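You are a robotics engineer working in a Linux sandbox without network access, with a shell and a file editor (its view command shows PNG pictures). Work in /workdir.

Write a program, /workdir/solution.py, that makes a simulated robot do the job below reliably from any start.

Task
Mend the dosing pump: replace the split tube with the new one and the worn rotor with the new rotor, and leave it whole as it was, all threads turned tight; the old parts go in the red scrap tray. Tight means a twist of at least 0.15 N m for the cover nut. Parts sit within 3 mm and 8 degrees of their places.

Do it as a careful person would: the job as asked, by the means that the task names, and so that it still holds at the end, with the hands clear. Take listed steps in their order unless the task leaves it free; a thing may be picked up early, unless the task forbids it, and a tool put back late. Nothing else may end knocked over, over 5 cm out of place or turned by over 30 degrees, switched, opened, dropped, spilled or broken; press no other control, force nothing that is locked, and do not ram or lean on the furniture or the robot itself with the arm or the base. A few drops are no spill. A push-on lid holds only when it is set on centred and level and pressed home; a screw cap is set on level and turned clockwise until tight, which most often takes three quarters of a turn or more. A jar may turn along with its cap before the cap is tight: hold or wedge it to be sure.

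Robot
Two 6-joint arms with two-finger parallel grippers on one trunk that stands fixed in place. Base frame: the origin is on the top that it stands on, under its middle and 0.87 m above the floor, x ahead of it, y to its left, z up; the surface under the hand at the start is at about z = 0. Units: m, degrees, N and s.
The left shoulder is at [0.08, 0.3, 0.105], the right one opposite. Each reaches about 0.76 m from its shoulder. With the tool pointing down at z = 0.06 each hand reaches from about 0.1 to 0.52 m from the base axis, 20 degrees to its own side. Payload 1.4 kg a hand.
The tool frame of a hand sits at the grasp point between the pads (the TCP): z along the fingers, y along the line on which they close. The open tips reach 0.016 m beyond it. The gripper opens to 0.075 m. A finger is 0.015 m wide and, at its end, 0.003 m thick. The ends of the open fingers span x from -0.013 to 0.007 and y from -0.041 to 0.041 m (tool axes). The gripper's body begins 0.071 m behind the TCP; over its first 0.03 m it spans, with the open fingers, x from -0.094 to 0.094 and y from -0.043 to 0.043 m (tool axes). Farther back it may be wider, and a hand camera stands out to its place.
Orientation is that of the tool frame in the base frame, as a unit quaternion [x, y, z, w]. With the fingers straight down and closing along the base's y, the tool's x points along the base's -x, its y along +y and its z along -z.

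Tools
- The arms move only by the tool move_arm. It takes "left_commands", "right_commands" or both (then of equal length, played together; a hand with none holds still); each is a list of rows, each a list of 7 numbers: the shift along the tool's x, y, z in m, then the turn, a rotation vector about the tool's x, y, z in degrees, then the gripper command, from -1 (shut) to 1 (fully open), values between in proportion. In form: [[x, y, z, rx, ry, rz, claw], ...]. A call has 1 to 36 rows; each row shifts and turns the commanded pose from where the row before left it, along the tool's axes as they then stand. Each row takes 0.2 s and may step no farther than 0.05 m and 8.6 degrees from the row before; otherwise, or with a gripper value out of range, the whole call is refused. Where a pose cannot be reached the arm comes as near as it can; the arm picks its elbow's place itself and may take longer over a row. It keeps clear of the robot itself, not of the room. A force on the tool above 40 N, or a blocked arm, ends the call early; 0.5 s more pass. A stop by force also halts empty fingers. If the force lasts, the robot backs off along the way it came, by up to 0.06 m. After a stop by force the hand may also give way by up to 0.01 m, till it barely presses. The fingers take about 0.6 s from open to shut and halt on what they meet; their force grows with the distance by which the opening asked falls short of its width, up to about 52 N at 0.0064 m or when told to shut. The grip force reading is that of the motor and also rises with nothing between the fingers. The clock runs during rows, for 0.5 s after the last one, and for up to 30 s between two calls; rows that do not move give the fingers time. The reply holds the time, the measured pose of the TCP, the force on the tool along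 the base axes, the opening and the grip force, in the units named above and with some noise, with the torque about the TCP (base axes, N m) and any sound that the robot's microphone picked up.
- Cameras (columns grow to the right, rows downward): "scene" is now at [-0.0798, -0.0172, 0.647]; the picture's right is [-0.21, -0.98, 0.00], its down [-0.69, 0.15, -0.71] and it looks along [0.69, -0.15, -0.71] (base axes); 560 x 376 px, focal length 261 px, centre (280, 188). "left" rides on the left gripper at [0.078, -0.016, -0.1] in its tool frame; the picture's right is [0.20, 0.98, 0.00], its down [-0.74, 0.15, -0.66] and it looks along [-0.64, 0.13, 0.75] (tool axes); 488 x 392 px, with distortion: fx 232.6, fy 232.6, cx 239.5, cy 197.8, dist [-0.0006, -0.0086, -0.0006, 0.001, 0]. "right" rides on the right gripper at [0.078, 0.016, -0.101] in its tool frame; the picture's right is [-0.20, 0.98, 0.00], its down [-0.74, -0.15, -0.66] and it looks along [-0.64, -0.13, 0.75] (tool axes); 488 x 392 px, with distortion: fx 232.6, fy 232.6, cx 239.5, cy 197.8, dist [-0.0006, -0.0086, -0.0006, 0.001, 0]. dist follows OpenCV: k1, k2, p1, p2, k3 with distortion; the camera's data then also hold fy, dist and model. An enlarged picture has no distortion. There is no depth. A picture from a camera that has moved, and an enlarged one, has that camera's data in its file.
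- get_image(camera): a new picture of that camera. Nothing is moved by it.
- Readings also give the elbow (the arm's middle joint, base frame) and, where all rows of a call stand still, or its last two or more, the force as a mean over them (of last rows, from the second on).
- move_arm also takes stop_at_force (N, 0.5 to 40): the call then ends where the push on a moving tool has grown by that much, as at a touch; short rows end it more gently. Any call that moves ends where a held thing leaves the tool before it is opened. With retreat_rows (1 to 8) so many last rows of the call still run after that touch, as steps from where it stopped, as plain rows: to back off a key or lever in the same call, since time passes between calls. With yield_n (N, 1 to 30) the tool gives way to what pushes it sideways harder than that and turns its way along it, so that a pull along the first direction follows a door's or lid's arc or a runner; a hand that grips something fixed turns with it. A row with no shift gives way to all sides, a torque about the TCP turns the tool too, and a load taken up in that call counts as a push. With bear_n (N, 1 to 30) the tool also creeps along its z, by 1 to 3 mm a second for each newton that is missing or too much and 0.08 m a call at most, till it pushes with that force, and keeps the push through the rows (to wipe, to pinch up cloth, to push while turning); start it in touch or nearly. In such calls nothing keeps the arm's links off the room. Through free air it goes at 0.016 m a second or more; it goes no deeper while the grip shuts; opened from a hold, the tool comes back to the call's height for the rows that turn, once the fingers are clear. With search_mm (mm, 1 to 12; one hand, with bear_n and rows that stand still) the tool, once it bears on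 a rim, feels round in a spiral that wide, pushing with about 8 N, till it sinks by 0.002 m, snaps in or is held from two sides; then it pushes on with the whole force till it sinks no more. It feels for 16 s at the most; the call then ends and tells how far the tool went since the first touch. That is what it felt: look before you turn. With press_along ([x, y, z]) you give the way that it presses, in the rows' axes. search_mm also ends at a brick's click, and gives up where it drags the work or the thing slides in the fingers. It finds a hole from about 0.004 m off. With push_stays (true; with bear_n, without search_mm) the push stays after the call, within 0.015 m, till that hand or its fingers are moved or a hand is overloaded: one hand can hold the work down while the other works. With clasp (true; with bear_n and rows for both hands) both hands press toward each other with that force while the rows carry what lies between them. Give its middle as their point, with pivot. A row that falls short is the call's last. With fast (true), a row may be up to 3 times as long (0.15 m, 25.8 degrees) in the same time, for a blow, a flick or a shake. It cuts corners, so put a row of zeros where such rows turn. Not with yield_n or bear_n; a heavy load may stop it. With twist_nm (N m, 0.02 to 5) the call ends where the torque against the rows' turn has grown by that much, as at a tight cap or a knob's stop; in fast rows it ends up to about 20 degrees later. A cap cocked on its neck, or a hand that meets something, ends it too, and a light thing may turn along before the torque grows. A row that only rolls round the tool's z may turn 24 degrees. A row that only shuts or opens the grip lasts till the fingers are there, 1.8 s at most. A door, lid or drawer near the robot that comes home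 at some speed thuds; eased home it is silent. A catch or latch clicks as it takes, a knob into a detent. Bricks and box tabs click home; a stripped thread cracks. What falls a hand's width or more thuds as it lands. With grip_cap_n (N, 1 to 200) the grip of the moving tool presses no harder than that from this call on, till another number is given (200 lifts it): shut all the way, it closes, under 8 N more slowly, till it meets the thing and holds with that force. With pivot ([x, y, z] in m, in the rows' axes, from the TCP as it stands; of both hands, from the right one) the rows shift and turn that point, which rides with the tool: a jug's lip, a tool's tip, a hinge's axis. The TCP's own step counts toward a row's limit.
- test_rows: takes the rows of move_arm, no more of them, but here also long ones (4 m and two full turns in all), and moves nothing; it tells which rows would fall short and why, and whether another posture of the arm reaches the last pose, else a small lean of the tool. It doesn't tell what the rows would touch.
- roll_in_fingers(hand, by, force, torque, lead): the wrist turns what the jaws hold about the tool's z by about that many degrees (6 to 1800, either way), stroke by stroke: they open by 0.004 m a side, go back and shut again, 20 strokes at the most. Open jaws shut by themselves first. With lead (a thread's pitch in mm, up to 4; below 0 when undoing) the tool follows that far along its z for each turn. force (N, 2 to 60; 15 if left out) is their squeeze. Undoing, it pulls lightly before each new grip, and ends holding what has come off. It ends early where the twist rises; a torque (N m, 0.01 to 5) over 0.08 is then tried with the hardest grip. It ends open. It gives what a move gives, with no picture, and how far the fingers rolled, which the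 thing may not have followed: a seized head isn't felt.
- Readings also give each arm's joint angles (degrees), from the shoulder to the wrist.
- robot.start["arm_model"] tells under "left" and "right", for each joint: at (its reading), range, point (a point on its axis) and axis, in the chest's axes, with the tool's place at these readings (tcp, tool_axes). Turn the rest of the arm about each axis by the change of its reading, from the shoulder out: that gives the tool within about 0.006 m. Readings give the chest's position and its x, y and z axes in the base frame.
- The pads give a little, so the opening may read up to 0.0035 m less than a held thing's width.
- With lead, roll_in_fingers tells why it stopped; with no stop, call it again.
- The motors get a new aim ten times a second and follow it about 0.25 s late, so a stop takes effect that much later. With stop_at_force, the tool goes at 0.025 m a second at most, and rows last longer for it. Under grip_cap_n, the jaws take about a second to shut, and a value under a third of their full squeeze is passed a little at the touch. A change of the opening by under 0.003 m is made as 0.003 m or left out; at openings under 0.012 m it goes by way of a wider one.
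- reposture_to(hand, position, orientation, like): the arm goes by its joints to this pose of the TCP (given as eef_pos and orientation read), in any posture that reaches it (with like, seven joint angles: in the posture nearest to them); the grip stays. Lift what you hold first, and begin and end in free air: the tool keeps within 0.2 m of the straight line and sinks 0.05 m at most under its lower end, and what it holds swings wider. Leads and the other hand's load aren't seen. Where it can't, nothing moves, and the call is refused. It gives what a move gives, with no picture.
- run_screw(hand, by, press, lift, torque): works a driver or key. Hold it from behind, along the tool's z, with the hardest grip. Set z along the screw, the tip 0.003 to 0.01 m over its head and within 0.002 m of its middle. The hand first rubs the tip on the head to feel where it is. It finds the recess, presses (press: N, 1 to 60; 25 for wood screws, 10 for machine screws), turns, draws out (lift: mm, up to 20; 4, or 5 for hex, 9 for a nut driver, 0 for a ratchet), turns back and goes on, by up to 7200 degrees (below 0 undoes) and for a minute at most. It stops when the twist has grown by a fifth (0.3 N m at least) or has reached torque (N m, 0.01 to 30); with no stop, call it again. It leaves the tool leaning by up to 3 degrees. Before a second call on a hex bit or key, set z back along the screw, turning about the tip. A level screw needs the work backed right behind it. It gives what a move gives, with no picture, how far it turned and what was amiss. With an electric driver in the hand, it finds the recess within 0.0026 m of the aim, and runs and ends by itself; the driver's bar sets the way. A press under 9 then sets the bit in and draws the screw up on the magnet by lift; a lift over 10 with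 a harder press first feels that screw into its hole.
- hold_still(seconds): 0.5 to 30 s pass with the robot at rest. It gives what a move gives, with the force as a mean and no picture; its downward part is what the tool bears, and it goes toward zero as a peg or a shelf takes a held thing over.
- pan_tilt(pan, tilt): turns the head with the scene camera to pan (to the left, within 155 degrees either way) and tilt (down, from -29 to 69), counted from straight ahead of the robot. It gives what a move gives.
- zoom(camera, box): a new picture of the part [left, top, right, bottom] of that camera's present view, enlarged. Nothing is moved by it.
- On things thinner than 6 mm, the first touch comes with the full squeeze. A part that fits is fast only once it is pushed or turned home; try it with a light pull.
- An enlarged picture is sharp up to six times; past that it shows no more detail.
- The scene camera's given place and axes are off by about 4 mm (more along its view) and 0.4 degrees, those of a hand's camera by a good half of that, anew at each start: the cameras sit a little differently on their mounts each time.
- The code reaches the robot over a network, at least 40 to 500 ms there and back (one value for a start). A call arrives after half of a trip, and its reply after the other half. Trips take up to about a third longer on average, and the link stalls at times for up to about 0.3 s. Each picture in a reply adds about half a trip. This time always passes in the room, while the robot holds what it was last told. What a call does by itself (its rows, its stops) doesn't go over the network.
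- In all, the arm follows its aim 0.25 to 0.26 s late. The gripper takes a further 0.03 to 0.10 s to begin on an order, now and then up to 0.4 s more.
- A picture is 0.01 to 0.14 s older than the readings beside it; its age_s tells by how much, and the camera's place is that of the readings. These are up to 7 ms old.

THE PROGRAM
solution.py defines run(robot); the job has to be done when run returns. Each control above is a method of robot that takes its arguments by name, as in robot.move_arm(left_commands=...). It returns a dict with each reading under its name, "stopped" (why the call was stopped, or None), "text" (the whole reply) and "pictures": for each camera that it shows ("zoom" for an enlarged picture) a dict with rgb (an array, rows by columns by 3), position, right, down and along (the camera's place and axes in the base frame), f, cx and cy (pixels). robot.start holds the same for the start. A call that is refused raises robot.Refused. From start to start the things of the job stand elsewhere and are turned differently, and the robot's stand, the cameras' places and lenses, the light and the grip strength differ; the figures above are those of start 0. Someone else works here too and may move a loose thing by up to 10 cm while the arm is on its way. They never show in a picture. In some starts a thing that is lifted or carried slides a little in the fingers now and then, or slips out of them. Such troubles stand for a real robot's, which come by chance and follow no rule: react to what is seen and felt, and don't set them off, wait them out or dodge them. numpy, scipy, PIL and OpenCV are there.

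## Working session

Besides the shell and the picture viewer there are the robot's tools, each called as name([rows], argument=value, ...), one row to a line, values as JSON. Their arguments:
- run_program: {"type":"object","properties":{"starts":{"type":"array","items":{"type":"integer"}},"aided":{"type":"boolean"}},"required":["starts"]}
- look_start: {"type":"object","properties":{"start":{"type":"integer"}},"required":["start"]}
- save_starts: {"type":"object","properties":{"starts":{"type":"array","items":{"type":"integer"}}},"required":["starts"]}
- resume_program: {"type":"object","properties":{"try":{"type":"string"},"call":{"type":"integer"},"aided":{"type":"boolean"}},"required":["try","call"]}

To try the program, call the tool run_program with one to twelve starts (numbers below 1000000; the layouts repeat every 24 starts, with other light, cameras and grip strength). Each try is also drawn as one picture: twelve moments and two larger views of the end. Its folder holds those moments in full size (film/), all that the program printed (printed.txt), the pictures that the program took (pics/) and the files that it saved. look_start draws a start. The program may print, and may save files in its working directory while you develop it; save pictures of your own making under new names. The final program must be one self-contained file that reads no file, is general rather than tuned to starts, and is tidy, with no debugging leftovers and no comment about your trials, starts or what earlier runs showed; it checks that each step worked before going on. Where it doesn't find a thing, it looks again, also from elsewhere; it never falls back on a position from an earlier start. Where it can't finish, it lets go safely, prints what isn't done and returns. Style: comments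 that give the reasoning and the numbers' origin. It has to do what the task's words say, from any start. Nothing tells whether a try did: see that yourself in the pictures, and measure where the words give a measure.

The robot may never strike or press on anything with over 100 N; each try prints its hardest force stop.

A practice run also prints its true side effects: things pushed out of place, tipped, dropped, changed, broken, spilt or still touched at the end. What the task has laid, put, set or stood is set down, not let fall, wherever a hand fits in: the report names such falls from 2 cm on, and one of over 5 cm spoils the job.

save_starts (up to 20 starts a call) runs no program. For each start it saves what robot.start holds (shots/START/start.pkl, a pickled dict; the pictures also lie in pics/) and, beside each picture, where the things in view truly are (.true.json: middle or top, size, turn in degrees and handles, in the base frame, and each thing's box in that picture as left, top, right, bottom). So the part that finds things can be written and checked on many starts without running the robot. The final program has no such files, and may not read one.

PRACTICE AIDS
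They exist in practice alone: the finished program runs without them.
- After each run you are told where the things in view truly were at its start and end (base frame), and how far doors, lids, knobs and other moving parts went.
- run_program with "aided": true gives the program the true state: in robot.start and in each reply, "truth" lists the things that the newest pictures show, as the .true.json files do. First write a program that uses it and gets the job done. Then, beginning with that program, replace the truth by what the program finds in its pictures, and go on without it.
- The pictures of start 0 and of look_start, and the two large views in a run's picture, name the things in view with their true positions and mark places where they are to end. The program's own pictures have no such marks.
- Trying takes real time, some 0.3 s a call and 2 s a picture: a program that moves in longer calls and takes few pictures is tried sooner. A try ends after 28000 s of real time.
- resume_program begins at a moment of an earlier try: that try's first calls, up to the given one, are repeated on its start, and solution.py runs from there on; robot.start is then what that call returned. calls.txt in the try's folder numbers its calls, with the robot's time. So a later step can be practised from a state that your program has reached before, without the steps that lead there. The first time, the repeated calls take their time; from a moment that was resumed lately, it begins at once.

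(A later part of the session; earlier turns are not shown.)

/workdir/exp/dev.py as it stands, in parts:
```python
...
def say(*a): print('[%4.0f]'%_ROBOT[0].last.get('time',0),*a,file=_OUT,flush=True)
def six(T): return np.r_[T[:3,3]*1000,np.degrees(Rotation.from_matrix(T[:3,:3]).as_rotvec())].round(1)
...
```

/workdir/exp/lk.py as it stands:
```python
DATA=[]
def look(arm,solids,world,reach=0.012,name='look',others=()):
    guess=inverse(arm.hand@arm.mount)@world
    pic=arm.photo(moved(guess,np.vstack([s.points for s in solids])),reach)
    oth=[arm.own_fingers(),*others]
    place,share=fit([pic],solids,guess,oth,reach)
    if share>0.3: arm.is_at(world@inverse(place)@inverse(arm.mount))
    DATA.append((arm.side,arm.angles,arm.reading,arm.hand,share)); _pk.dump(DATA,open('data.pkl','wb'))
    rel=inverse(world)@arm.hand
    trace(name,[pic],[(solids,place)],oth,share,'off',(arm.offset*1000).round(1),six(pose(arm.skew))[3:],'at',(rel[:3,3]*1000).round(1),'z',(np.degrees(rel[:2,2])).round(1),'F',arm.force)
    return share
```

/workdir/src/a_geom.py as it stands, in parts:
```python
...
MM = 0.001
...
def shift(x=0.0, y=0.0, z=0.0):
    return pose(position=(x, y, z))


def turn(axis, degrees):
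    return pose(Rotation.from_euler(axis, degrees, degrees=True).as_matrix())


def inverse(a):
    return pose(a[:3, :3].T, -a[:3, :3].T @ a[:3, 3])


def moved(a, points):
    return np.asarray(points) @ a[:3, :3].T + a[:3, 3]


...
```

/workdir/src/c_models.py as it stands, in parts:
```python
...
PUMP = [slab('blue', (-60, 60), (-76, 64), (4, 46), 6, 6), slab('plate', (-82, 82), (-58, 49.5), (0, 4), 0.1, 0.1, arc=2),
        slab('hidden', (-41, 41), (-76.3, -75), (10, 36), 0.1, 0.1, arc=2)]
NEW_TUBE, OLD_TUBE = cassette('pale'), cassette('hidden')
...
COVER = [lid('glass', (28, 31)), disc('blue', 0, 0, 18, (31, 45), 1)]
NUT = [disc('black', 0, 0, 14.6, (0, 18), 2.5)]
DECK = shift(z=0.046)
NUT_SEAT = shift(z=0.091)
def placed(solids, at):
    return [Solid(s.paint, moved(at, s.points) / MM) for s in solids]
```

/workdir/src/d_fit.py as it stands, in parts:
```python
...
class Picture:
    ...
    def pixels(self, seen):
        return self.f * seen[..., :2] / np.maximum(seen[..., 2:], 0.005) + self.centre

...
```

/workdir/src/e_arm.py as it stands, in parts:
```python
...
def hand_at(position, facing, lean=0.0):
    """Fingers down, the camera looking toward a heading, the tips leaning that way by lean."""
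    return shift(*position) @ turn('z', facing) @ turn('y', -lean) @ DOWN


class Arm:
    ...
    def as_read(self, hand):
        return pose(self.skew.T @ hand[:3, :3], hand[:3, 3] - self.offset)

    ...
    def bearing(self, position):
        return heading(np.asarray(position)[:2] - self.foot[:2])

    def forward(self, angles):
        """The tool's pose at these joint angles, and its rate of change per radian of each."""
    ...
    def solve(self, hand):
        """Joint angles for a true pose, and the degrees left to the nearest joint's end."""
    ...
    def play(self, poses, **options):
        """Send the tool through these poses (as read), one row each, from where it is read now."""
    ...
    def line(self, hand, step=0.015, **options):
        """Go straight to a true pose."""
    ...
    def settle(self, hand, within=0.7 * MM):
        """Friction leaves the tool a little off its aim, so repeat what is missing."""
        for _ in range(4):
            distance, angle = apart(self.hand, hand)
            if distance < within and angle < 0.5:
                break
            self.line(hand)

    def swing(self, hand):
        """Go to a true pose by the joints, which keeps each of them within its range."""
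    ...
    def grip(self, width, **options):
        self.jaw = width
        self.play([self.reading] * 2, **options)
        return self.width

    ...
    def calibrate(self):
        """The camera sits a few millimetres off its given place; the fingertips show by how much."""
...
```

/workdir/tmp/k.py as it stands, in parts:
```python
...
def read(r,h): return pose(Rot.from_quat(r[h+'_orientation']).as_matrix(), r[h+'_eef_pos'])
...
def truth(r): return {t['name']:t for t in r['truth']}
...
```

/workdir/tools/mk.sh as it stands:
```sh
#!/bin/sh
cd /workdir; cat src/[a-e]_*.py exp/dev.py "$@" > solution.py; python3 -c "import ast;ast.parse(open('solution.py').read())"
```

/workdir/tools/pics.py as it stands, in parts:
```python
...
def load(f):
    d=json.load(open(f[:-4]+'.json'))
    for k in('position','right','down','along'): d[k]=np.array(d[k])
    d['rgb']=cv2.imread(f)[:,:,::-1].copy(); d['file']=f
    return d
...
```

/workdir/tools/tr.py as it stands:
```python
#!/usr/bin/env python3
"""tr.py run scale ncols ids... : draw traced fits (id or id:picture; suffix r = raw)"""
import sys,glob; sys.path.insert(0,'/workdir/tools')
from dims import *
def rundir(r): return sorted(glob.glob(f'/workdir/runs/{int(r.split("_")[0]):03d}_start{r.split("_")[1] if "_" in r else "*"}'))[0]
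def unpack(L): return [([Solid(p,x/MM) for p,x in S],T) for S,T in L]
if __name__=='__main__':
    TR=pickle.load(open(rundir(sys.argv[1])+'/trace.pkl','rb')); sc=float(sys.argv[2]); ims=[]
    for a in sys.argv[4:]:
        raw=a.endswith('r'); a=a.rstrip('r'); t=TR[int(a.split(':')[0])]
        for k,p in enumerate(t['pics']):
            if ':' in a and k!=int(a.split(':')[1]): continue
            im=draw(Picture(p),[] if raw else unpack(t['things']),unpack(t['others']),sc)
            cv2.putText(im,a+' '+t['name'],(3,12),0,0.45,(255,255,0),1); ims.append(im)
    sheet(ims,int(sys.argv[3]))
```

```bash
cd /workdir; ls runs; grep -h 'calibrate\|real\|call' runs/008*/out.txt runs/009*/out.txt runs/010*/out.txt; cat > tools/em.py <<'EOF'
from dims import *
import glob,sys
exec(open('/workdir/src/e_arm.py').read())
class FR: pass
for run in sys.argv[1:]:
    run=glob.glob(run)[0]
    D=pickle.load(open(run+'/data.pkl','rb')); L=pickle.load(open(run+'/log.pkl','rb'))
    R=FR(); R.start=L[0][2]
    for k in R.start['pictures']: R.start['pictures'][k]['rgb']=np.zeros((2,2,3))
    for side in('left','right'):
        a=Arm(R,side); A=[];y=[]
        for s,q,rd,hand,share in D:
            if s!=side or share<0.5: continue
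            F,J=a.forward(q)
            e=np.r_[(hand[:3,3]-rd[:3,3])*1000,np.degrees(Rotation.from_matrix(hand[:3,:3]@rd[:3,:3].T).as_rotvec())]
            J=np.vstack([J[:3]*1000*np.pi/180,J[3:]])
            A.append(np.c_[J,np.eye(6)[:,[0,1,2,5]],np.vstack([rd[:3,:3],np.zeros((3,3))])]); y.append(e)
        A=np.array(A);y=np.array(y); w=np.array([1,1,1,2,2,2.])
        print(run[-11:],side,len(y),'raw sd',y.std(0).round(2))
        for sig in([3]*6+[1e-3]*7,[3]*6+[4,4,4,.5]+[1e-3]*3,[3]*6+[4,4,4,.5]+[2]*3):
            M=(A*w[None,:,None]).reshape(-1,13); x=np.linalg.solve(M.T@M+np.diag(1/np.array(sig)**2),M.T@(y*w).ravel())
            print('   ',x.round(1),'res',(y-A@x).std(0).round(2))
EOF
cd tools; python3 em.py '../runs/008*' '../runs/009*' '../runs/010*'
```

```text
002_start0
003_start0
004_start0
005_start0
006_start3
007_start0
008_start0
008_start6
008_start8
[   5] #0 calibrate 0.94 [-2.2  0.4  1.4]
[  66] #18 calibrate 0.94 [ 1.7 -2.9 -3.4]
[ 132] real 95 cpu 5
[   5] #0 calibrate 0.78 [-1.1 -1.5 -1. ]
[  67] #18 calibrate 0.95 [-1.   1.1  0.6]
[ 132] real 94 cpu 5
[   6] #0 calibrate 0.86 [ 1.4 -1.6  0.1]
[  71] #18 calibrate 0.88 [ 0.2  0.3 -0.1]
[ 127] real 91 cpu 5
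/008_start8 left 17 raw sd [2.16 1.84 0.97 0.38 0.66 0.21]
    [ 0.4 -0.2  0.8 -0.2  1.   4.2 -0.   0.  -0.   0.  -0.  -0.   0. ] res [1.29 0.98 1.   0.33 0.48 0.19]
    [ 0.3  1.  -0.5 -0.2  1.   3.9 -4.2  3.9  1.2  0.1 -0.  -0.   0. ] res [1.11 0.8  0.76 0.33 0.48 0.19]
    [-0.1  0.7 -0.4  0.   0.7  3.2 -4.7  2.1 -0.2  0.5 -0.6 -0.9 -0. ] res [1.13 0.67 0.59 0.32 0.49 0.19]
/008_start8 right 17 raw sd [1.59 0.78 1.45 0.3  0.25 0.21]
    [ 1.5 -1.4  1.3 -2.   0.9  3.2 -0.  -0.  -0.  -0.  -0.  -0.  -0. ] res [0.96 1.47 1.21 0.34 0.25 0.21]
    [  0.2   0.3  -0.   -2.3   0.5   1.7 -10.7  -1.1   2.2  -0.3  -0.    0.   -0. ] res [0.82 0.73 0.47 0.29 0.16 0.21]
    [ 0.2 -0.1  0.1 -2.   0.5  1.6 -9.5 -0.  -0.3 -0.4 -0.9  0.1 -1. ] res [0.62 0.66 0.51 0.29 0.16 0.21]grep: runs/009*/out.txt: No such file or directory
grep: runs/010*/out.txt: No such file or directory
Traceback (most recent call last):
  File "/workdir/tools/em.py", line 6, in <module>
    run=glob.glob(run)[0]
        ~~~~~~~~~~~~~~^^^
IndexError: list index out of range
```

```bash
cd /workdir; cat > exp/e7.py <<'EOF'
def tiles(arm,world,pts,n=2):
    g=inverse(arm.hand@arm.mount)@world; fl=arm.wide.pixels(moved(g,np.array(pts)*MM))
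    lo=np.clip(fl.min(0)-5,0,arm.wide.size); hi=np.clip(fl.max(0)+5,0,arm.wide.size); d=(hi-lo)/n
    arm.robot.get_image(camera=arm.side)
    for j in range(n):
        for i in range(n):
            arm.robot.zoom(camera=arm.side,box=[int(v) for v in(*(lo+d*(i,j)),*(lo+d*(i+1,j+1)))])
    arm.robot.get_image(camera=arm.side)
def arc(a,centre,deg,rise=0,**kw):
    n=int(abs(deg)/8)+1; H=a.hand
    return a.play([a.as_read(shift(0,0,rise*k)@shift(*centre)@turn('z',deg*k)@shift(*-centre)@H) for k in np.arange(1,n+1)/n],**kw)
def put(a,H,opening):
    a.swing(shift(z=0.05)@H); a.settle(shift(z=0.012)@H); a.line(shift(z=-0.002)@H,step=0.003); say('put',a.hand[2,3]-H[2,3],a.force)
    a.grip(opening); a.line(shift(z=0.06)@a.hand)
def main(R):
    T=R.truth
    pump=shift(*T['worn rotor']['centre'][:2],0)@turn('z',T['dosing pump']['yaw']); yaw=T['dosing pump']['yaw']
    scrap=np.array(T['red scrap tray']['top'])
    a=Arm(R,'right')
    inner=PUMP+placed(OLD_TUBE,DECK); covered=inner+placed(COVER,DECK); whole=covered+placed(NUT,NUT_SEAT)
    c=pump[:3,3]; b=a.bearing(c)
    a.line(hand_at((0.36,-0.25,0.16),10,15))
    a.swing(hand_at(c+(0,0,0.15),b,12)); a.calibrate(); look(a,whole,pump,0.02)
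    a.grip(0.045)
    a.swing(hand_at(c+(0,0,0.13),b-90,0)); look(a,whole,pump,0.006)
    g=hand_at(c+(0,0,0.11),b-90,0)
    for k in range(10):
        a.settle(g); look(a,covered,pump,0.005); a.settle(g)
        a.grip(0.0); say('grip',a.width,a.reply['right_finger_force'],a.force)
        for j in range(2):
            arc(a,c,90,0.0003); say('arc',a.force,a.reply['right_wrist_torque'],six(a.hand)[:3]); look(a,covered,pump,0.005)
        say({k:R.truth['cover nut'][k] for k in('centre','yaw','tilt')})
        z0=a.hand[2,3]; H=a.hand
        a.line(shift(z=0.006)@H,step=0.002); a.play([a.reading]*3); look(a,covered,pump,0.005); say('pull',a.hand[2,3]-z0,a.force)
        if a.hand[2,3]-z0>0.0035: break
        a.play([shift(z=-0.006)@a.reading])
        a.grip(0.045); arc(a,c,-180)
    a.line(shift(z=0.025)@a.hand); look(a,covered,pump,0.005); tiles(a,pump,[(-20,-20,90),(20,20,140),(-20,20,90),(20,-20,140)],1)
    a.line(hand_at(c+(-0.03,-0.1,0.15),b+60,0))
    put(a,hand_at((0.22,-0.2,0.019),20),0.045)
    box=[(x,y,z) for x in(-62,62) for y in(-78,66) for z in(20,60)]
    a.swing(hand_at((0.24,-0.2,0.15),20,0)); a.swing(hand_at(c+(0,0,0.15),b,10)); look(a,covered,pump,0.01); tiles(a,pump,box)
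    a.grip(0.052); g=hand_at(c+(0,0,0.094),yaw+90)
    a.settle(shift(z=0.02)@g); look(a,covered,pump,0.005); a.settle(g); look(a,covered,pump,0.005); a.settle(g)
    a.grip(0); say('grip',a.width)
    for dz in(0.005,0.01,0.02,0.022):
        a.line(shift(z=dz)@a.hand,step=0.004); say('lift',a.hand[2,3],a.force); look(a,inner,pump,0.005)
    tiles(a,pump,box)
    a.line(hand_at(c+(0,0,0.175),yaw+90,12))
    a.swing(hand_at((0.25,-0.3,0.17),0,10)); put(a,hand_at((0.25,-0.3,0.048),0),0.052); tiles(a,shift(0.25,-0.3,0),[(x,y,z) for x in(-60,60) for y in(-60,60) for z in(0,45)])
    a.swing(hand_at((0.25,-0.28,0.16),0,5)); a.grip(0.045)
    a.swing(hand_at(c+(0,0,0.15),b,10)); look(a,inner,pump,0.01); tiles(a,pump,box)
    g=hand_at(c+(0,0,0.072),yaw+180); a.grip(0.034)
    a.swing(shift(z=0.06)@g); look(a,inner,pump,0.006); tiles(a,pump,box)
    a.settle(shift(z=0.02)@g); look(a,inner,pump,0.005); a.settle(g); look(a,inner,pump,0.005); a.settle(g)
    a.grip(0); say('grip',a.width)
    for dz in(0.005,0.01,0.02,0.035):
        a.line(shift(z=dz)@a.hand,step=0.004); say('lift',a.hand[2,3],a.force); look(a,inner,pump,0.005)
    a.swing(hand_at(scrap+(-0.05,0.03,0.13),70,0)); put(a,hand_at(scrap+(-0.05,0.03,0.026),70),0.04)
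    a.swing(hand_at(scrap+(-0.08,0.03,0.15),30,10))
    tab=moved(pump,(0,-0.0515,0.08)); g=hand_at(tab,yaw+90); a.grip(0.045)
    a.swing(shift(z=0.06)@g); look(a,inner,pump,0.01)
    a.settle(shift(z=0.02)@g); look(a,inner,pump,0.005); a.settle(g); look(a,inner,pump,0.005); a.settle(g)
    a.grip(0); say('grip',a.width)
    for dz in(0.005,0.01,0.02,0.04):
        a.line(shift(z=dz)@a.hand,step=0.004); say('lift',a.hand[2,3],a.force); look(a,PUMP,pump,0.005)
    a.swing(hand_at(scrap+(-0.03,-0.02,0.14),0,10)); put(a,hand_at(scrap+(-0.03,-0.02,0.034),0),0.045)
    a.swing(hand_at(scrap+(-0.08,0.03,0.15),30,10)); a.grip(0.075)
    for d,f,l in(((0,0,0.15),b,5),((0.02,0.02,0.15),b+90,0),((0.0,0,0.15),b-90,0),((-0.05,-0.05,0.12),b,10)):
        a.swing(hand_at(c+d,f,l)); look(a,PUMP,pump,0.01); tiles(a,pump,box)
    tiles(a,pump,[(x,y,z) for x in(-10,10) for y in(-10,10) for z in(44,105)],1)
EOF
tools/mk.sh exp/lk.py exp/e7.py
```

```text
(no output)
```

run_program(starts=[8], aided=true)

```text
start 8: the program crashed; ended at 388 s after 355 calls; force stops 5, the hardest at 50 N; side effects: none; picture: runs/009_start8/film.png
truly, at the start (base frame, m): dosing pump middle [0.279, -0.047, 0.051], turned -79.0 degrees; new tube middle [0.417, 0.203, 0.021], turned -135.0 degrees; new rotor middle [0.291, 0.249, 0.016], turned -109.0 degrees; pump cover middle [0.289, -0.045, 0.069], turned -79.0 degrees; cover nut middle [0.285, -0.046, 0.1], turned -79.0 degrees; split tube middle [0.269, -0.049, 0.063], turned -79.0 degrees; worn rotor middle [0.285, -0.046, 0.058], turned -79.0 degrees; red scrap tray top [0.432, -0.296, 0.004], turned -91.0 degrees; scrap tray middle [0.432, -0.296, 0.016], turned -91.0 degrees; spares tray middle [0.358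, 0.22, 0.006], turned -91.0 degrees; pump leaflet middle [0.7, 0.027, 0.133], turned -96.0 degrees
truly, at the end (base frame, m): dosing pump middle [0.258, -0.31, 0.063], turned -90.0 degrees; new tube middle [0.417, 0.203, 0.021], turned -135.0 degrees; new rotor middle [0.291, 0.249, 0.016], turned -109.0 degrees; pump cover middle [0.263, -0.309, 0.083], turned -89.0 degrees; split tube middle [0.245, -0.31, 0.072], turned -90.0 degrees; worn rotor middle [0.262, -0.309, 0.072], turned -90.0 degrees; red scrap tray top [0.436, -0.296, 0.004], turned -91.0 degrees; spares tray middle [0.358, 0.22, 0.006], turned -91.0 degrees; scrap tray middle [0.436, -0.296, 0.016], turned -91.0 degrees; pump leaflet middle [0.7, 0.027, 0.133], turned -96.0 degrees
Traceback (most recent call last):
  File "solution.py", line 532, in run
    try: main(R)
         ~~~~^^^
  File "solution.py", line 617, in main
    a.swing(hand_at(c+d,f,l)); look(a,PUMP,pump,0.01); tiles(a,pump,box)
    ~~~~~~~^^^^^^^^^^^^^^^^^^
  File "solution.py", line 469, in swing
    raise Trouble('a place is out of the %s arm\'s reach' % self.side)
<run_path>.Trouble: a place is out of the right arm's reach
```

```bash
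cd /workdir; sed -E 's/off \[[^]]*\] \[[^]]*\]//; s/ +/ /g; s/([0-9]\.[0-9]{4})[0-9]+/\1/g' runs/009_start8/out.txt
```

```text
[ 4] #0 calibrate 0.95 [ 0.2 0.3 -0.1]
[ 4] #1 look 0.27 at [ -0.1 -0.6 151. ] z [-7.4 9.6] F [1. 1.2 0.2]
[ 9] #2 look 0.24 at [ -0.7 1.5 130.5] z [0.2 0.3] F [ 0.9 -0.4 1.4]
[ 13] #3 look 0.27 at [ -0.3 0.3 109.1] z [-0.1 -0.1] F [ 0. -0.2 0.1]
[ 15] grip 0.0279 58.8 [ 1.3 -0.2 -0.4]
[ 18] arc [-3.6 -5.4 0.5] [0.45, 0.03, -0.03] [285.3 -55. 112.8]
[ 18] #4 look 0.22 at [ 8.9 -1.4 112.8] z [ 0.5 -1.2] F [-3.6 -5.4 0.5]
[ 21] arc [-1.1 -3.5 0.4] [0.51, -0.27, 0.0] [292.4 -53.1 112.2]
[ 21] #5 look 0.39 at [ 2.5 1.6 113.4] z [5.3 3.3] F [-1.1 -3.5 0.4]
[ 21] {'centre': [0.285, -0.046, 0.1], 'yaw': 99.0, 'tilt': 0}
[ 24] #6 look 0.58 at [ 2.7 2. 111.4] z [4.7 2.3] F [-2.1 -4.8 -3.6]
[ 24] pull -0.0019 [-2.1 -4.8 -3.6]
[ 35] #7 look 0.62 at [ 0.6 3.5 111.5] z [-1.6 0.3] F [-0.7 0.8 -0.9]
[ 39] grip 0.0279 58.7 [-0.1 0.7 -0.3]
[ 42] arc [ 1.1 -1.3 0.5] [0.32, -0.07, -0.08] [286.6 -47.3 111.9]
[ 42] #8 look 0.65 at [ -0.4 -0.2 110.2] z [0.2 0.8] F [ 1.1 -1.3 0.5]
[ 46] arc [ 1.5 -1. 0.3] [-0.02, 0.26, -0.03] [286.6 -44.7 108.4]
[ 46] #9 look 0.58 at [ -0.2 0.1 110.3] z [-0.4 -0. ] F [ 1.5 -1. 0.3]
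[ 46] {'centre': [0.285, -0.046, 0.101], 'yaw': -112.0, 'tilt': 0}
[ 48] #10 look 0.58 at [ -0.2 0.2 110.4] z [-0.4 -0.3] F [ 0.9 -1.1 -4.6]
[ 48] pull 0.0001 [ 0.9 -1.1 -4.6]
[ 57] #11 look 0.62 at [ 0.9 2.2 110.3] z [-0.2 0.4] F [ 0.4 -0.7 -0.5]
[ 61] grip 0.0279 59.1 [2.1 0.7 1.8]
[ 64] arc [1.2 0.1 2.4] [0.35, -0.03, -0.07] [287.5 -46. 112.1]
[ 64] #12 look 0.67 at [ -0.6 0.5 111. ] z [-0.2 0.4] F [1.2 0.1 2.4]
[ 68] arc [0. 1.2 2.7] [-0.09, -0.01, -0.04] [285.6 -44.8 109.4]
[ 68] #13 look 0.6 at [ -0.9 -0.2 111. ] z [ 0. -0.3] F [0. 1.2 2.7]
[ 68] {'centre': [0.285, -0.046, 0.101], 'yaw': 67.0, 'tilt': 0}
[ 70] #14 look 0.61 at [ -0.9 -0.2 111. ] z [ 0. -0.3] F [-0.5 -2.5 -4.7]
[ 70] pull -1.5508e-05 [-0.5 -2.5 -4.7]
[ 81] #15 look 0.52 at [ 1.6 3.8 109.9] z [-1.3 -0.9] F [0.2 1.1 0.6]
[ 83] grip 0.0279 59.1 [2.6 1. 1.1]
[ 86] arc [-0.4 -3.7 0. ] [0.62, 0.14, -0.08] [287.1 -48.2 112.4]
[ 86] #16 look 0.68 at [ -0.1 -0.9 110.1] z [0.9 0.9] F [-0.4 -3.7 0. ]
[ 89] arc [4.2 2.6 0.8] [-0.32, 0.34, -0.01] [286.9 -44.6 108.3]
[ 89] #17 look 0.57 at [ 0.3 0.8 110.1] z [-0.1 0.2] F [4.2 2.6 0.8]
[ 89] {'centre': [0.285, -0.046, 0.102], 'yaw': -113.0, 'tilt': 0}
[ 92] #18 look 0.58 at [ 0.2 0.8 110.1] z [-0.1 0.3] F [ 2.3 0. -4.4]
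[ 92] pull -5.5901e-05 [ 2.3 0. -4.4]
[ 103] #19 look 0.51 at [ 1.8 3.2 110.7] z [-1.6 -0.5] F [-0.9 -0.2 0. ]
[ 106] grip 0.0279 58.8 [0.7 1. 0.1]
[ 109] arc [1.8 0. 1.9] [0.6, 0.09, -0.04] [287.6 -47. 111.8]
[ 109] #20 look 0.7 at [ -0.5 -0.3 109.8] z [0.6 1.3] F [1.8 0. 1.9]
[ 112] arc [1.2 0.7 2. ] [-0.39, 0.56, 0.03] [286. -44.9 107.9]
[ 112] #21 look 0.58 at [ -0.3 0.5 109.8] z [-0.5 0.1] F [1.2 0.7 2. ]
[ 112] {'centre': [0.285, -0.046, 0.102], 'yaw': 66.0, 'tilt': 0}
[ 115] #22 look 0.59 at [ -0.3 0.4 109.7] z [-0.4 0.1] F [ 1.9 -0.2 -2.9]
[ 115] pull -4.4012e-05 [ 1.9 -0.2 -2.9]
[ 124] #23 look 0.64 at [ 1. 2.3 110.4] z [0. 0.3] F [-1.3 -0.5 -0.9]
[ 129] grip 0.0279 58.9 [0.9 0.7 0.9]
[ 132] arc [ 0.1 -1.2 -0.1] [-0.19, 0.03, -0.06] [287. -46. 112.]
[ 132] #24 look 0.71 at [ -0.6 0.3 110.8] z [-0.4 0.7] F [ 0.1 -1.2 -0.1]
[ 136] arc [-0.9 -0.9 0.6] [0.59, -0.6, -0.02] [285.5 -44.6 109.4]
[ 136] #25 look 0.57 at [ -0.9 0.4 110.8] z [ 0.2 -1. ] F [-0.9 -0.9 0.6]
[ 136] {'centre': [0.285, -0.046, 0.103], 'yaw': -114.0, 'tilt': 0}
[ 138] #26 look 0.56 at [ -0.9 0.4 110.7] z [ 0.2 -1.2] F [-0.6 -1.2 -4.7]
[ 138] pull -7.9798e-05 [-0.6 -1.2 -4.7]
[ 148] #27 look 0.52 at [ 3.3 3.6 111.2] z [-1.4 -0.4] F [ 0.7 -0.3 0. ]
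[ 151] grip 0.0279 58.6 [0.7 0.3 0. ]
[ 154] arc [-0.1 -3. 0.1] [0.19, 0.02, -0.04] [287.4 -48.5 111.6]
[ 154] #28 look 0.69 at [ 0.3 -1.3 109.8] z [1.2 1.3] F [-0.1 -3. 0.1]
[ 157] arc [4.1 1.4 2.8] [0.01, 0.35, -0.1] [287. -45.4 108.1]
[ 157] #29 look 0.59 at [ 0.6 1.3 109.7] z [-0.3 0.8] F [4.1 1.4 2.8]
[ 157] {'centre': [0.285, -0.046, 0.103], 'yaw': 66.0, 'tilt': 0}
[ 160] #30 look 0.59 at [ 0.6 1.2 109.7] z [-0.2 0.7] F [ 0.2 -2. -3.4]
[ 160] pull 1.7541e-05 [ 0.2 -2. -3.4]
[ 169] #31 look 0.5 at [ 2.9 4. 110.5] z [-1.3 -0.3] F [2.1 1.1 1. ]
[ 173] grip 0.0279 59.3 [0.4 0.3 0.7]
[ 176] arc [ 2.5 -3.9 0.5] [0.68, 0.22, -0.04] [288.1 -48.5 112.2]
[ 176] #32 look 0.63 at [ 0.6 -0.4 110.3] z [0.5 1. ] F [ 2.5 -3.9 0.5]
[ 179] arc [ 2.4 -1.7 1.2] [0.2, 0.08, -0.06] [287.6 -45.5 108.6]
[ 179] #33 look 0.58 at [ 0.3 1.3 110.2] z [0.4 0.6] F [ 2.4 -1.7 1.2]
[ 179] {'centre': [0.285, -0.046, 0.104], 'yaw': -114.0, 'tilt': 0}
[ 182] #34 look 0.58 at [ 0.4 1.3 110.3] z [0.5 0.5] F [ 0.8 -1.2 -5.7]
[ 182] pull 7.8956e-05 [ 0.8 -1.2 -5.7]
[ 190] #35 look 0.51 at [ 1.4 3.1 111.2] z [-1.7 -0.5] F [1.7 2. 1.2]
[ 194] grip 0.0279 59.5 [0. 0.3 0.2]
[ 197] arc [ 4. -1.2 1.4] [0.7, 0.52, -0.07] [287.6 -48.3 112.2]
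[ 197] #36 look 0.6 at [ 0.9 -0.7 110.1] z [0.6 0.9] F [ 4. -1.2 1.4]
[ 201] arc [2.7 1.2 1.6] [0.03, 0.06, -0.05] [287.5 -45.8 108.5]
[ 201] #37 look 0.56 at [ 0.8 1.9 110. ] z [0.3 0.8] F [2.7 1.2 1.6]
[ 201] {'centre': [0.285, -0.046, 0.104], 'yaw': 66.0, 'tilt': 0}
[ 203] #38 look 0.56 at [ 0.7 1.8 110. ] z [0.4 0.7] F [ 1.1 -1.6 -4.8]
[ 203] pull 1.9308e-05 [ 1.1 -1.6 -4.8]
[ 214] #39 look 0.61 at [ 1. 2.9 109.9] z [-0. 0.] F [-1.3 -1.1 -1.6]
[ 219] grip 0.0279 59.0 [1. 0.5 1.2]
[ 222] arc [ 0.6 -1.4 0.3] [0.05, 0.02, -0.03] [287.4 -46.2 112.5]
[ 222] #40 look 0.61 at [ 0.1 0.9 111.1] z [-1. 0.5] F [ 0.6 -1.4 0.3]
[ 225] arc [ 0.6 -5.2 -0.9] [0.7, -0.29, -0.06] [287. -45.3 109.8]
[ 225] #41 look 0.55 at [ -0.7 1.2 111. ] z [ 0.2 -1.2] F [ 0.6 -5.2 -0.9]
[ 225] {'centre': [0.286, -0.046, 0.105], 'yaw': -116.0, 'tilt': 0}
[ 228] #42 look 0.55 at [ -0.5 1.2 111. ] z [ 0.1 -1.2] F [-0.1 -4. -3.7]
[ 228] pull -3.0781e-07 [-0.1 -4. -3.7]
[ 236] #43 look 0.63 at [ 3.7 0.1 134.9] z [-0.4 0.6] F [ 0.2 0.2 -0.4]
[ 251] put -0.0004 [ 0.1 -0.5 0.5]
[ 258] #44 look 0.64 at [ -0.2 -0.9 151.2] z [-6. 7.2] F [-0.1 0.1 -0.4]
[ 264] #45 look 0.66 at [ -0.1 1.1 112.5] z [0.1 0.7] F [ 0.3 -0.2 1.3]
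[ 268] #46 look 0.63 at [-0.6 -0.2 92.8] z [-0.2 -0.1] F [ 0.2 1. -0.3]
[ 273] grip 0.0368
[ 274] lift 0.0969 [-0.1 0.1 -1.6]
[ 274] #47 look 0.66 at [ 0. -0.2 96.7] z [0.1 0.1] F [-0.1 0.1 -1.6]
[ 276] lift 0.0987 [-3.3 -2.3 -8. ]
[ 276] #48 look 0.66 at [-0.1 -0. 98.3] z [ 0.6 -0.5] F [-3.3 -2.3 -8. ]
[ 278] lift 0.1000 [ -1.2 -2.1 -15.2]
[ 278] #49 look 0.53 at [ -0.4 -0.3 101.3] z [ 1.9 -0.5] F [ -1.2 -2.1 -15.2]
[ 280] call 230 move_arm right hand out of reach, approached as far as the arm can: row 6 (row 6: joint 4 at its end (1 is at the shoulder); short by 0.005 m and 0.0 degrees)
[ 280] lift 0.1101 [ 0.3 -0.9 -18.3]
[ 280] #50 look 0.28 at [ -3. 7.7 110.1] z [2. 0.4] F [ 0.3 -0.9 -18.3]
[ 282] call 238 move_arm right hand out of reach, approached as far as the arm can: row 4 (row 4: joint 4 at its end (1 is at the shoulder); short by 0.009 m and 1.0 degrees)
[ 293] call 248 move_arm stopped=stopped in row 3 (right hand): the force on the tool passed its limit at 50 N (the readings are from after the stop); the commanded pose is now the measured one stops so far: 1, the hardest at 50 N | stopped in row 3 (right hand): the force on the tool passed its limit at 50 N (the readings are from after the stop); the commanded pose is now the measured one
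[ 294] call 249 move_arm stopped=stopped in row 4 (right hand): the force on the tool passed its limit at 44 N (the readings are from after the stop); the commanded pose is now the measured one stops so far: 2, the hardest at 50 N | stopped in row 4 (right hand): the force on the tool passed its limit at 44 N (the readings are from after the stop); the commanded pose is now the measured one
[ 296] call 250 move_arm stopped=stopped in row 4 (right hand): the force on the tool passed its limit at 43 N (the readings are from after the stop); the commanded pose is now the measured one stops so far: 3, the hardest at 50 N | stopped in row 4 (right hand): the force on the tool passed its limit at 43 N (the readings are from after the stop); the commanded pose is now the measured one
[ 297] call 251 move_arm stopped=stopped in row 4 (right hand): the force on the tool passed its limit at 44 N (the readings are from after the stop); the commanded pose is now the measured one stops so far: 4, the hardest at 50 N | stopped in row 4 (right hand): the force on the tool passed its limit at 44 N (the readings are from after the stop); the commanded pose is now the measured one
[ 301] call 252 move_arm stopped=stopped in row 16 (right hand): the force on the tool passed its limit at 42 N (the readings are from after the stop); the commanded pose is now the measured one stops so far: 5, the hardest at 50 N | stopped in row 16 (right hand): the force on the tool passed its limit at 42 N (the readings are from after the stop); the commanded pose is now the measured one
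[ 301] put 0.0575 [0.4 1.3 1.8]
[ 302] call 253 move_arm stops so far: 5, the hardest at 50 N
[ 304] call 254 move_arm stops so far: 5, the hardest at 50 N
[ 306] call 261 move_arm stops so far: 5, the hardest at 50 N
[ 307] call 262 move_arm stops so far: 5, the hardest at 50 N
[ 309] call 263 move_arm stops so far: 5, the hardest at 50 N
[ 310] call 264 move_arm stops so far: 5, the hardest at 50 N
[ 310] #51 look 0.02 at [ -0.8 0.6 149.8] z [-6.2 8.2] F [ 0. 0.7 -0.5]
[ 312] call 272 move_arm stops so far: 5, the hardest at 50 N
[ 314] call 273 move_arm stops so far: 5, the hardest at 50 N
[ 314] #52 look 0.0 at [ -0.4 -0.1 132.7] z [-0.1 0. ] F [-1.5 -2.7 -1.6]
[ 317] call 281 move_arm stops so far: 5, the hardest at 50 N
[ 318] call 282 move_arm stops so far: 5, the hardest at 50 N
[ 318] call 283 move_arm stops so far: 5, the hardest at 50 N
[ 319] call 284 move_arm stops so far: 5, the hardest at 50 N
[ 319] #53 look 0.0 at [-0.2 -0.5 92.7] z [ 0.1 -0. ] F [-1.7 -2. -0.8]
[ 320] call 286 move_arm stops so far: 5, the hardest at 50 N
[ 321] call 287 move_arm stops so far: 5, the hardest at 50 N
[ 322] call 288 move_arm stops so far: 5, the hardest at 50 N
[ 323] call 289 move_arm stops so far: 5, the hardest at 50 N
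[ 323] #54 look 0.0 at [-0.1 0.1 71. ] z [ 0.3 -0.3] F [0.1 0.3 0.6]
[ 324] call 291 move_arm stops so far: 5, the hardest at 50 N
[ 325] call 292 move_arm stops so far: 5, the hardest at 50 N
[ 326] call 293 move_arm stops so far: 5, the hardest at 50 N
[ 327] call 294 move_arm stops so far: 5, the hardest at 50 N
[ 327] grip 0.0
[ 328] call 295 move_arm stops so far: 5, the hardest at 50 N
[ 328] lift 0.0771 [0.5 0.9 1.3]
[ 328] #55 look 0.0 at [ 0.3 -0.2 77.1] z [0.1 0.3] F [0.5 0.9 1.3]
[ 329] call 297 move_arm stops so far: 5, the hardest at 50 N
[ 329] lift 0.0857 [0.8 0. 0.1]
[ 329] #56 look 0.0 at [ 0.5 -0.3 85.7] z [ 0.2 -0. ] F [0.8 0. 0.1]
[ 331] call 299 move_arm stops so far: 5, the hardest at 50 N
[ 331] lift 0.1053 [1.9 1.3 0.2]
[ 331] #57 look 0.0 at [ 0.9 -0.2 105.3] z [ 0.2 -0. ] F [1.9 1.3 0.2]
[ 334] call 301 move_arm stops so far: 5, the hardest at 50 N
[ 334] lift 0.1423 [-0.2 0. 0.1]
[ 334] #58 look 0.0 at [ 1.3 -0.6 142.3] z [-0. 0.2] F [-0.2 0. 0.1]
[ 336] call 303 move_arm stops so far: 5, the hardest at 50 N
[ 337] call 304 move_arm stops so far: 5, the hardest at 50 N
[ 339] call 305 move_arm stops so far: 5, the hardest at 50 N
[ 339] call 306 move_arm stops so far: 5, the hardest at 50 N
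[ 340] call 307 move_arm stops so far: 5, the hardest at 50 N
[ 341] call 308 move_arm stops so far: 5, the hardest at 50 N
[ 343] call 309 move_arm stops so far: 5, the hardest at 50 N
[ 343] put -6.2151e-05 [ 0.5 -0.1 -0.1]
[ 344] call 310 move_arm stops so far: 5, the hardest at 50 N
[ 346] call 311 move_arm stops so far: 5, the hardest at 50 N
[ 347] call 312 move_arm stops so far: 5, the hardest at 50 N
[ 348] call 313 move_arm stops so far: 5, the hardest at 50 N
[ 351] call 314 move_arm stops so far: 5, the hardest at 50 N
[ 352] call 315 move_arm stops so far: 5, the hardest at 50 N
[ 352] #59 look 0.02 at [ -0.3 -52.2 140.1] z [ 0.2 -0.2] F [-1.5 -2.2 -1.8]
[ 353] call 317 move_arm stops so far: 5, the hardest at 50 N
[ 354] call 318 move_arm stops so far: 5, the hardest at 50 N
[ 354] #60 look 0.02 at [ 0.1 -51.6 99.5] z [-0.1 -0.3] F [1.3 1.8 1. ]
[ 355] call 320 move_arm stops so far: 5, the hardest at 50 N
[ 356] call 321 move_arm stops so far: 5, the hardest at 50 N
[ 357] call 322 move_arm stops so far: 5, the hardest at 50 N
[ 358] call 323 move_arm stops so far: 5, the hardest at 50 N
[ 358] #61 look 0.03 at [ -0.5 -52.1 78.9] z [-0.1 0. ] F [-0.3 -0.8 -0.2]
[ 359] call 325 move_arm stops so far: 5, the hardest at 50 N
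[ 360] call 326 move_arm stops so far: 5, the hardest at 50 N
[ 360] grip 0.0
[ 361] call 327 move_arm stops so far: 5, the hardest at 50 N
[ 361] lift 0.0848 [-1.1 -0.8 -1. ]
[ 361] #62 look 0.04 at [ 0.3 -51.6 84.8] z [ 0.1 -0.2] F [-1.1 -0.8 -1. ]
[ 363] call 329 move_arm stops so far: 5, the hardest at 50 N
[ 363] lift 0.0937 [-0.3 0.7 0.3]
[ 363] #63 look 0.05 at [ -0. -51.6 93.7] z [ 0.2 -0.2] F [-0.3 0.7 0.3]
[ 365] call 331 move_arm stops so far: 5, the hardest at 50 N
[ 365] lift 0.1135 [-0.3 0.3 0.8]
[ 365] #64 look 0.04 at [ 0.6 -51.4 113.5] z [ 0.1 -0.1] F [-0.3 0.3 0.8]
[ 367] call 333 move_arm stops so far: 5, the hardest at 50 N
[ 367] lift 0.1560 [-0.8 -1.2 0.3]
[ 367] #65 look 0.03 at [ 0.6 -50.9 156. ] z [-0.2 0.4] F [-0.8 -1.2 0.3]
[ 370] call 335 move_arm stops so far: 5, the hardest at 50 N
[ 371] call 336 move_arm stops so far: 5, the hardest at 50 N
[ 372] call 337 move_arm stops so far: 5, the hardest at 50 N
[ 373] call 338 move_arm stops so far: 5, the hardest at 50 N
[ 374] call 339 move_arm stops so far: 5, the hardest at 50 N
[ 375] call 340 move_arm stops so far: 5, the hardest at 50 N
[ 377] call 341 move_arm stops so far: 5, the hardest at 50 N
[ 377] put -0.0014 [-0.3 0.1 0. ]
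[ 378] call 342 move_arm stops so far: 5, the hardest at 50 N
[ 380] call 343 move_arm stops so far: 5, the hardest at 50 N
[ 381] call 344 move_arm stops so far: 5, the hardest at 50 N
[ 382] call 345 move_arm stops so far: 5, the hardest at 50 N
[ 383] call 346 move_arm stops so far: 5, the hardest at 50 N
[ 386] call 347 move_arm stops so far: 5, the hardest at 50 N
[ 386] call 348 move_arm stops so far: 5, the hardest at 50 N
[ 386] #66 look 0.04 at [ -0.7 0.1 151.4] z [-3.3 3.9] F [ 0.1 -0.4 0. ]
[ 386] Traceback (most recent call last):
 File "solution.py", line 532, in run
 try: main(R)
 ~~~~^^^
 File "solution.py", line 617, in main
 a.swing(hand_at(c+d,f,l)); look(a,PUMP,pump,0.01); tiles(a,pump,box)
 ~~~~~~~^^^^^^^^^^^^^^^^^^
 File "solution.py", line 469, in swing
 raise Trouble('a place is out of the %s arm\'s reach' % self.side)
<run_path>.Trouble: a place is out of the right arm's reach

[ 386] real 1045 cpu 7
```

```bash
cd /workdir; tools/tr.py 9 0.9 3 1 2 7 8 9 45
```

```text
(no output)
```

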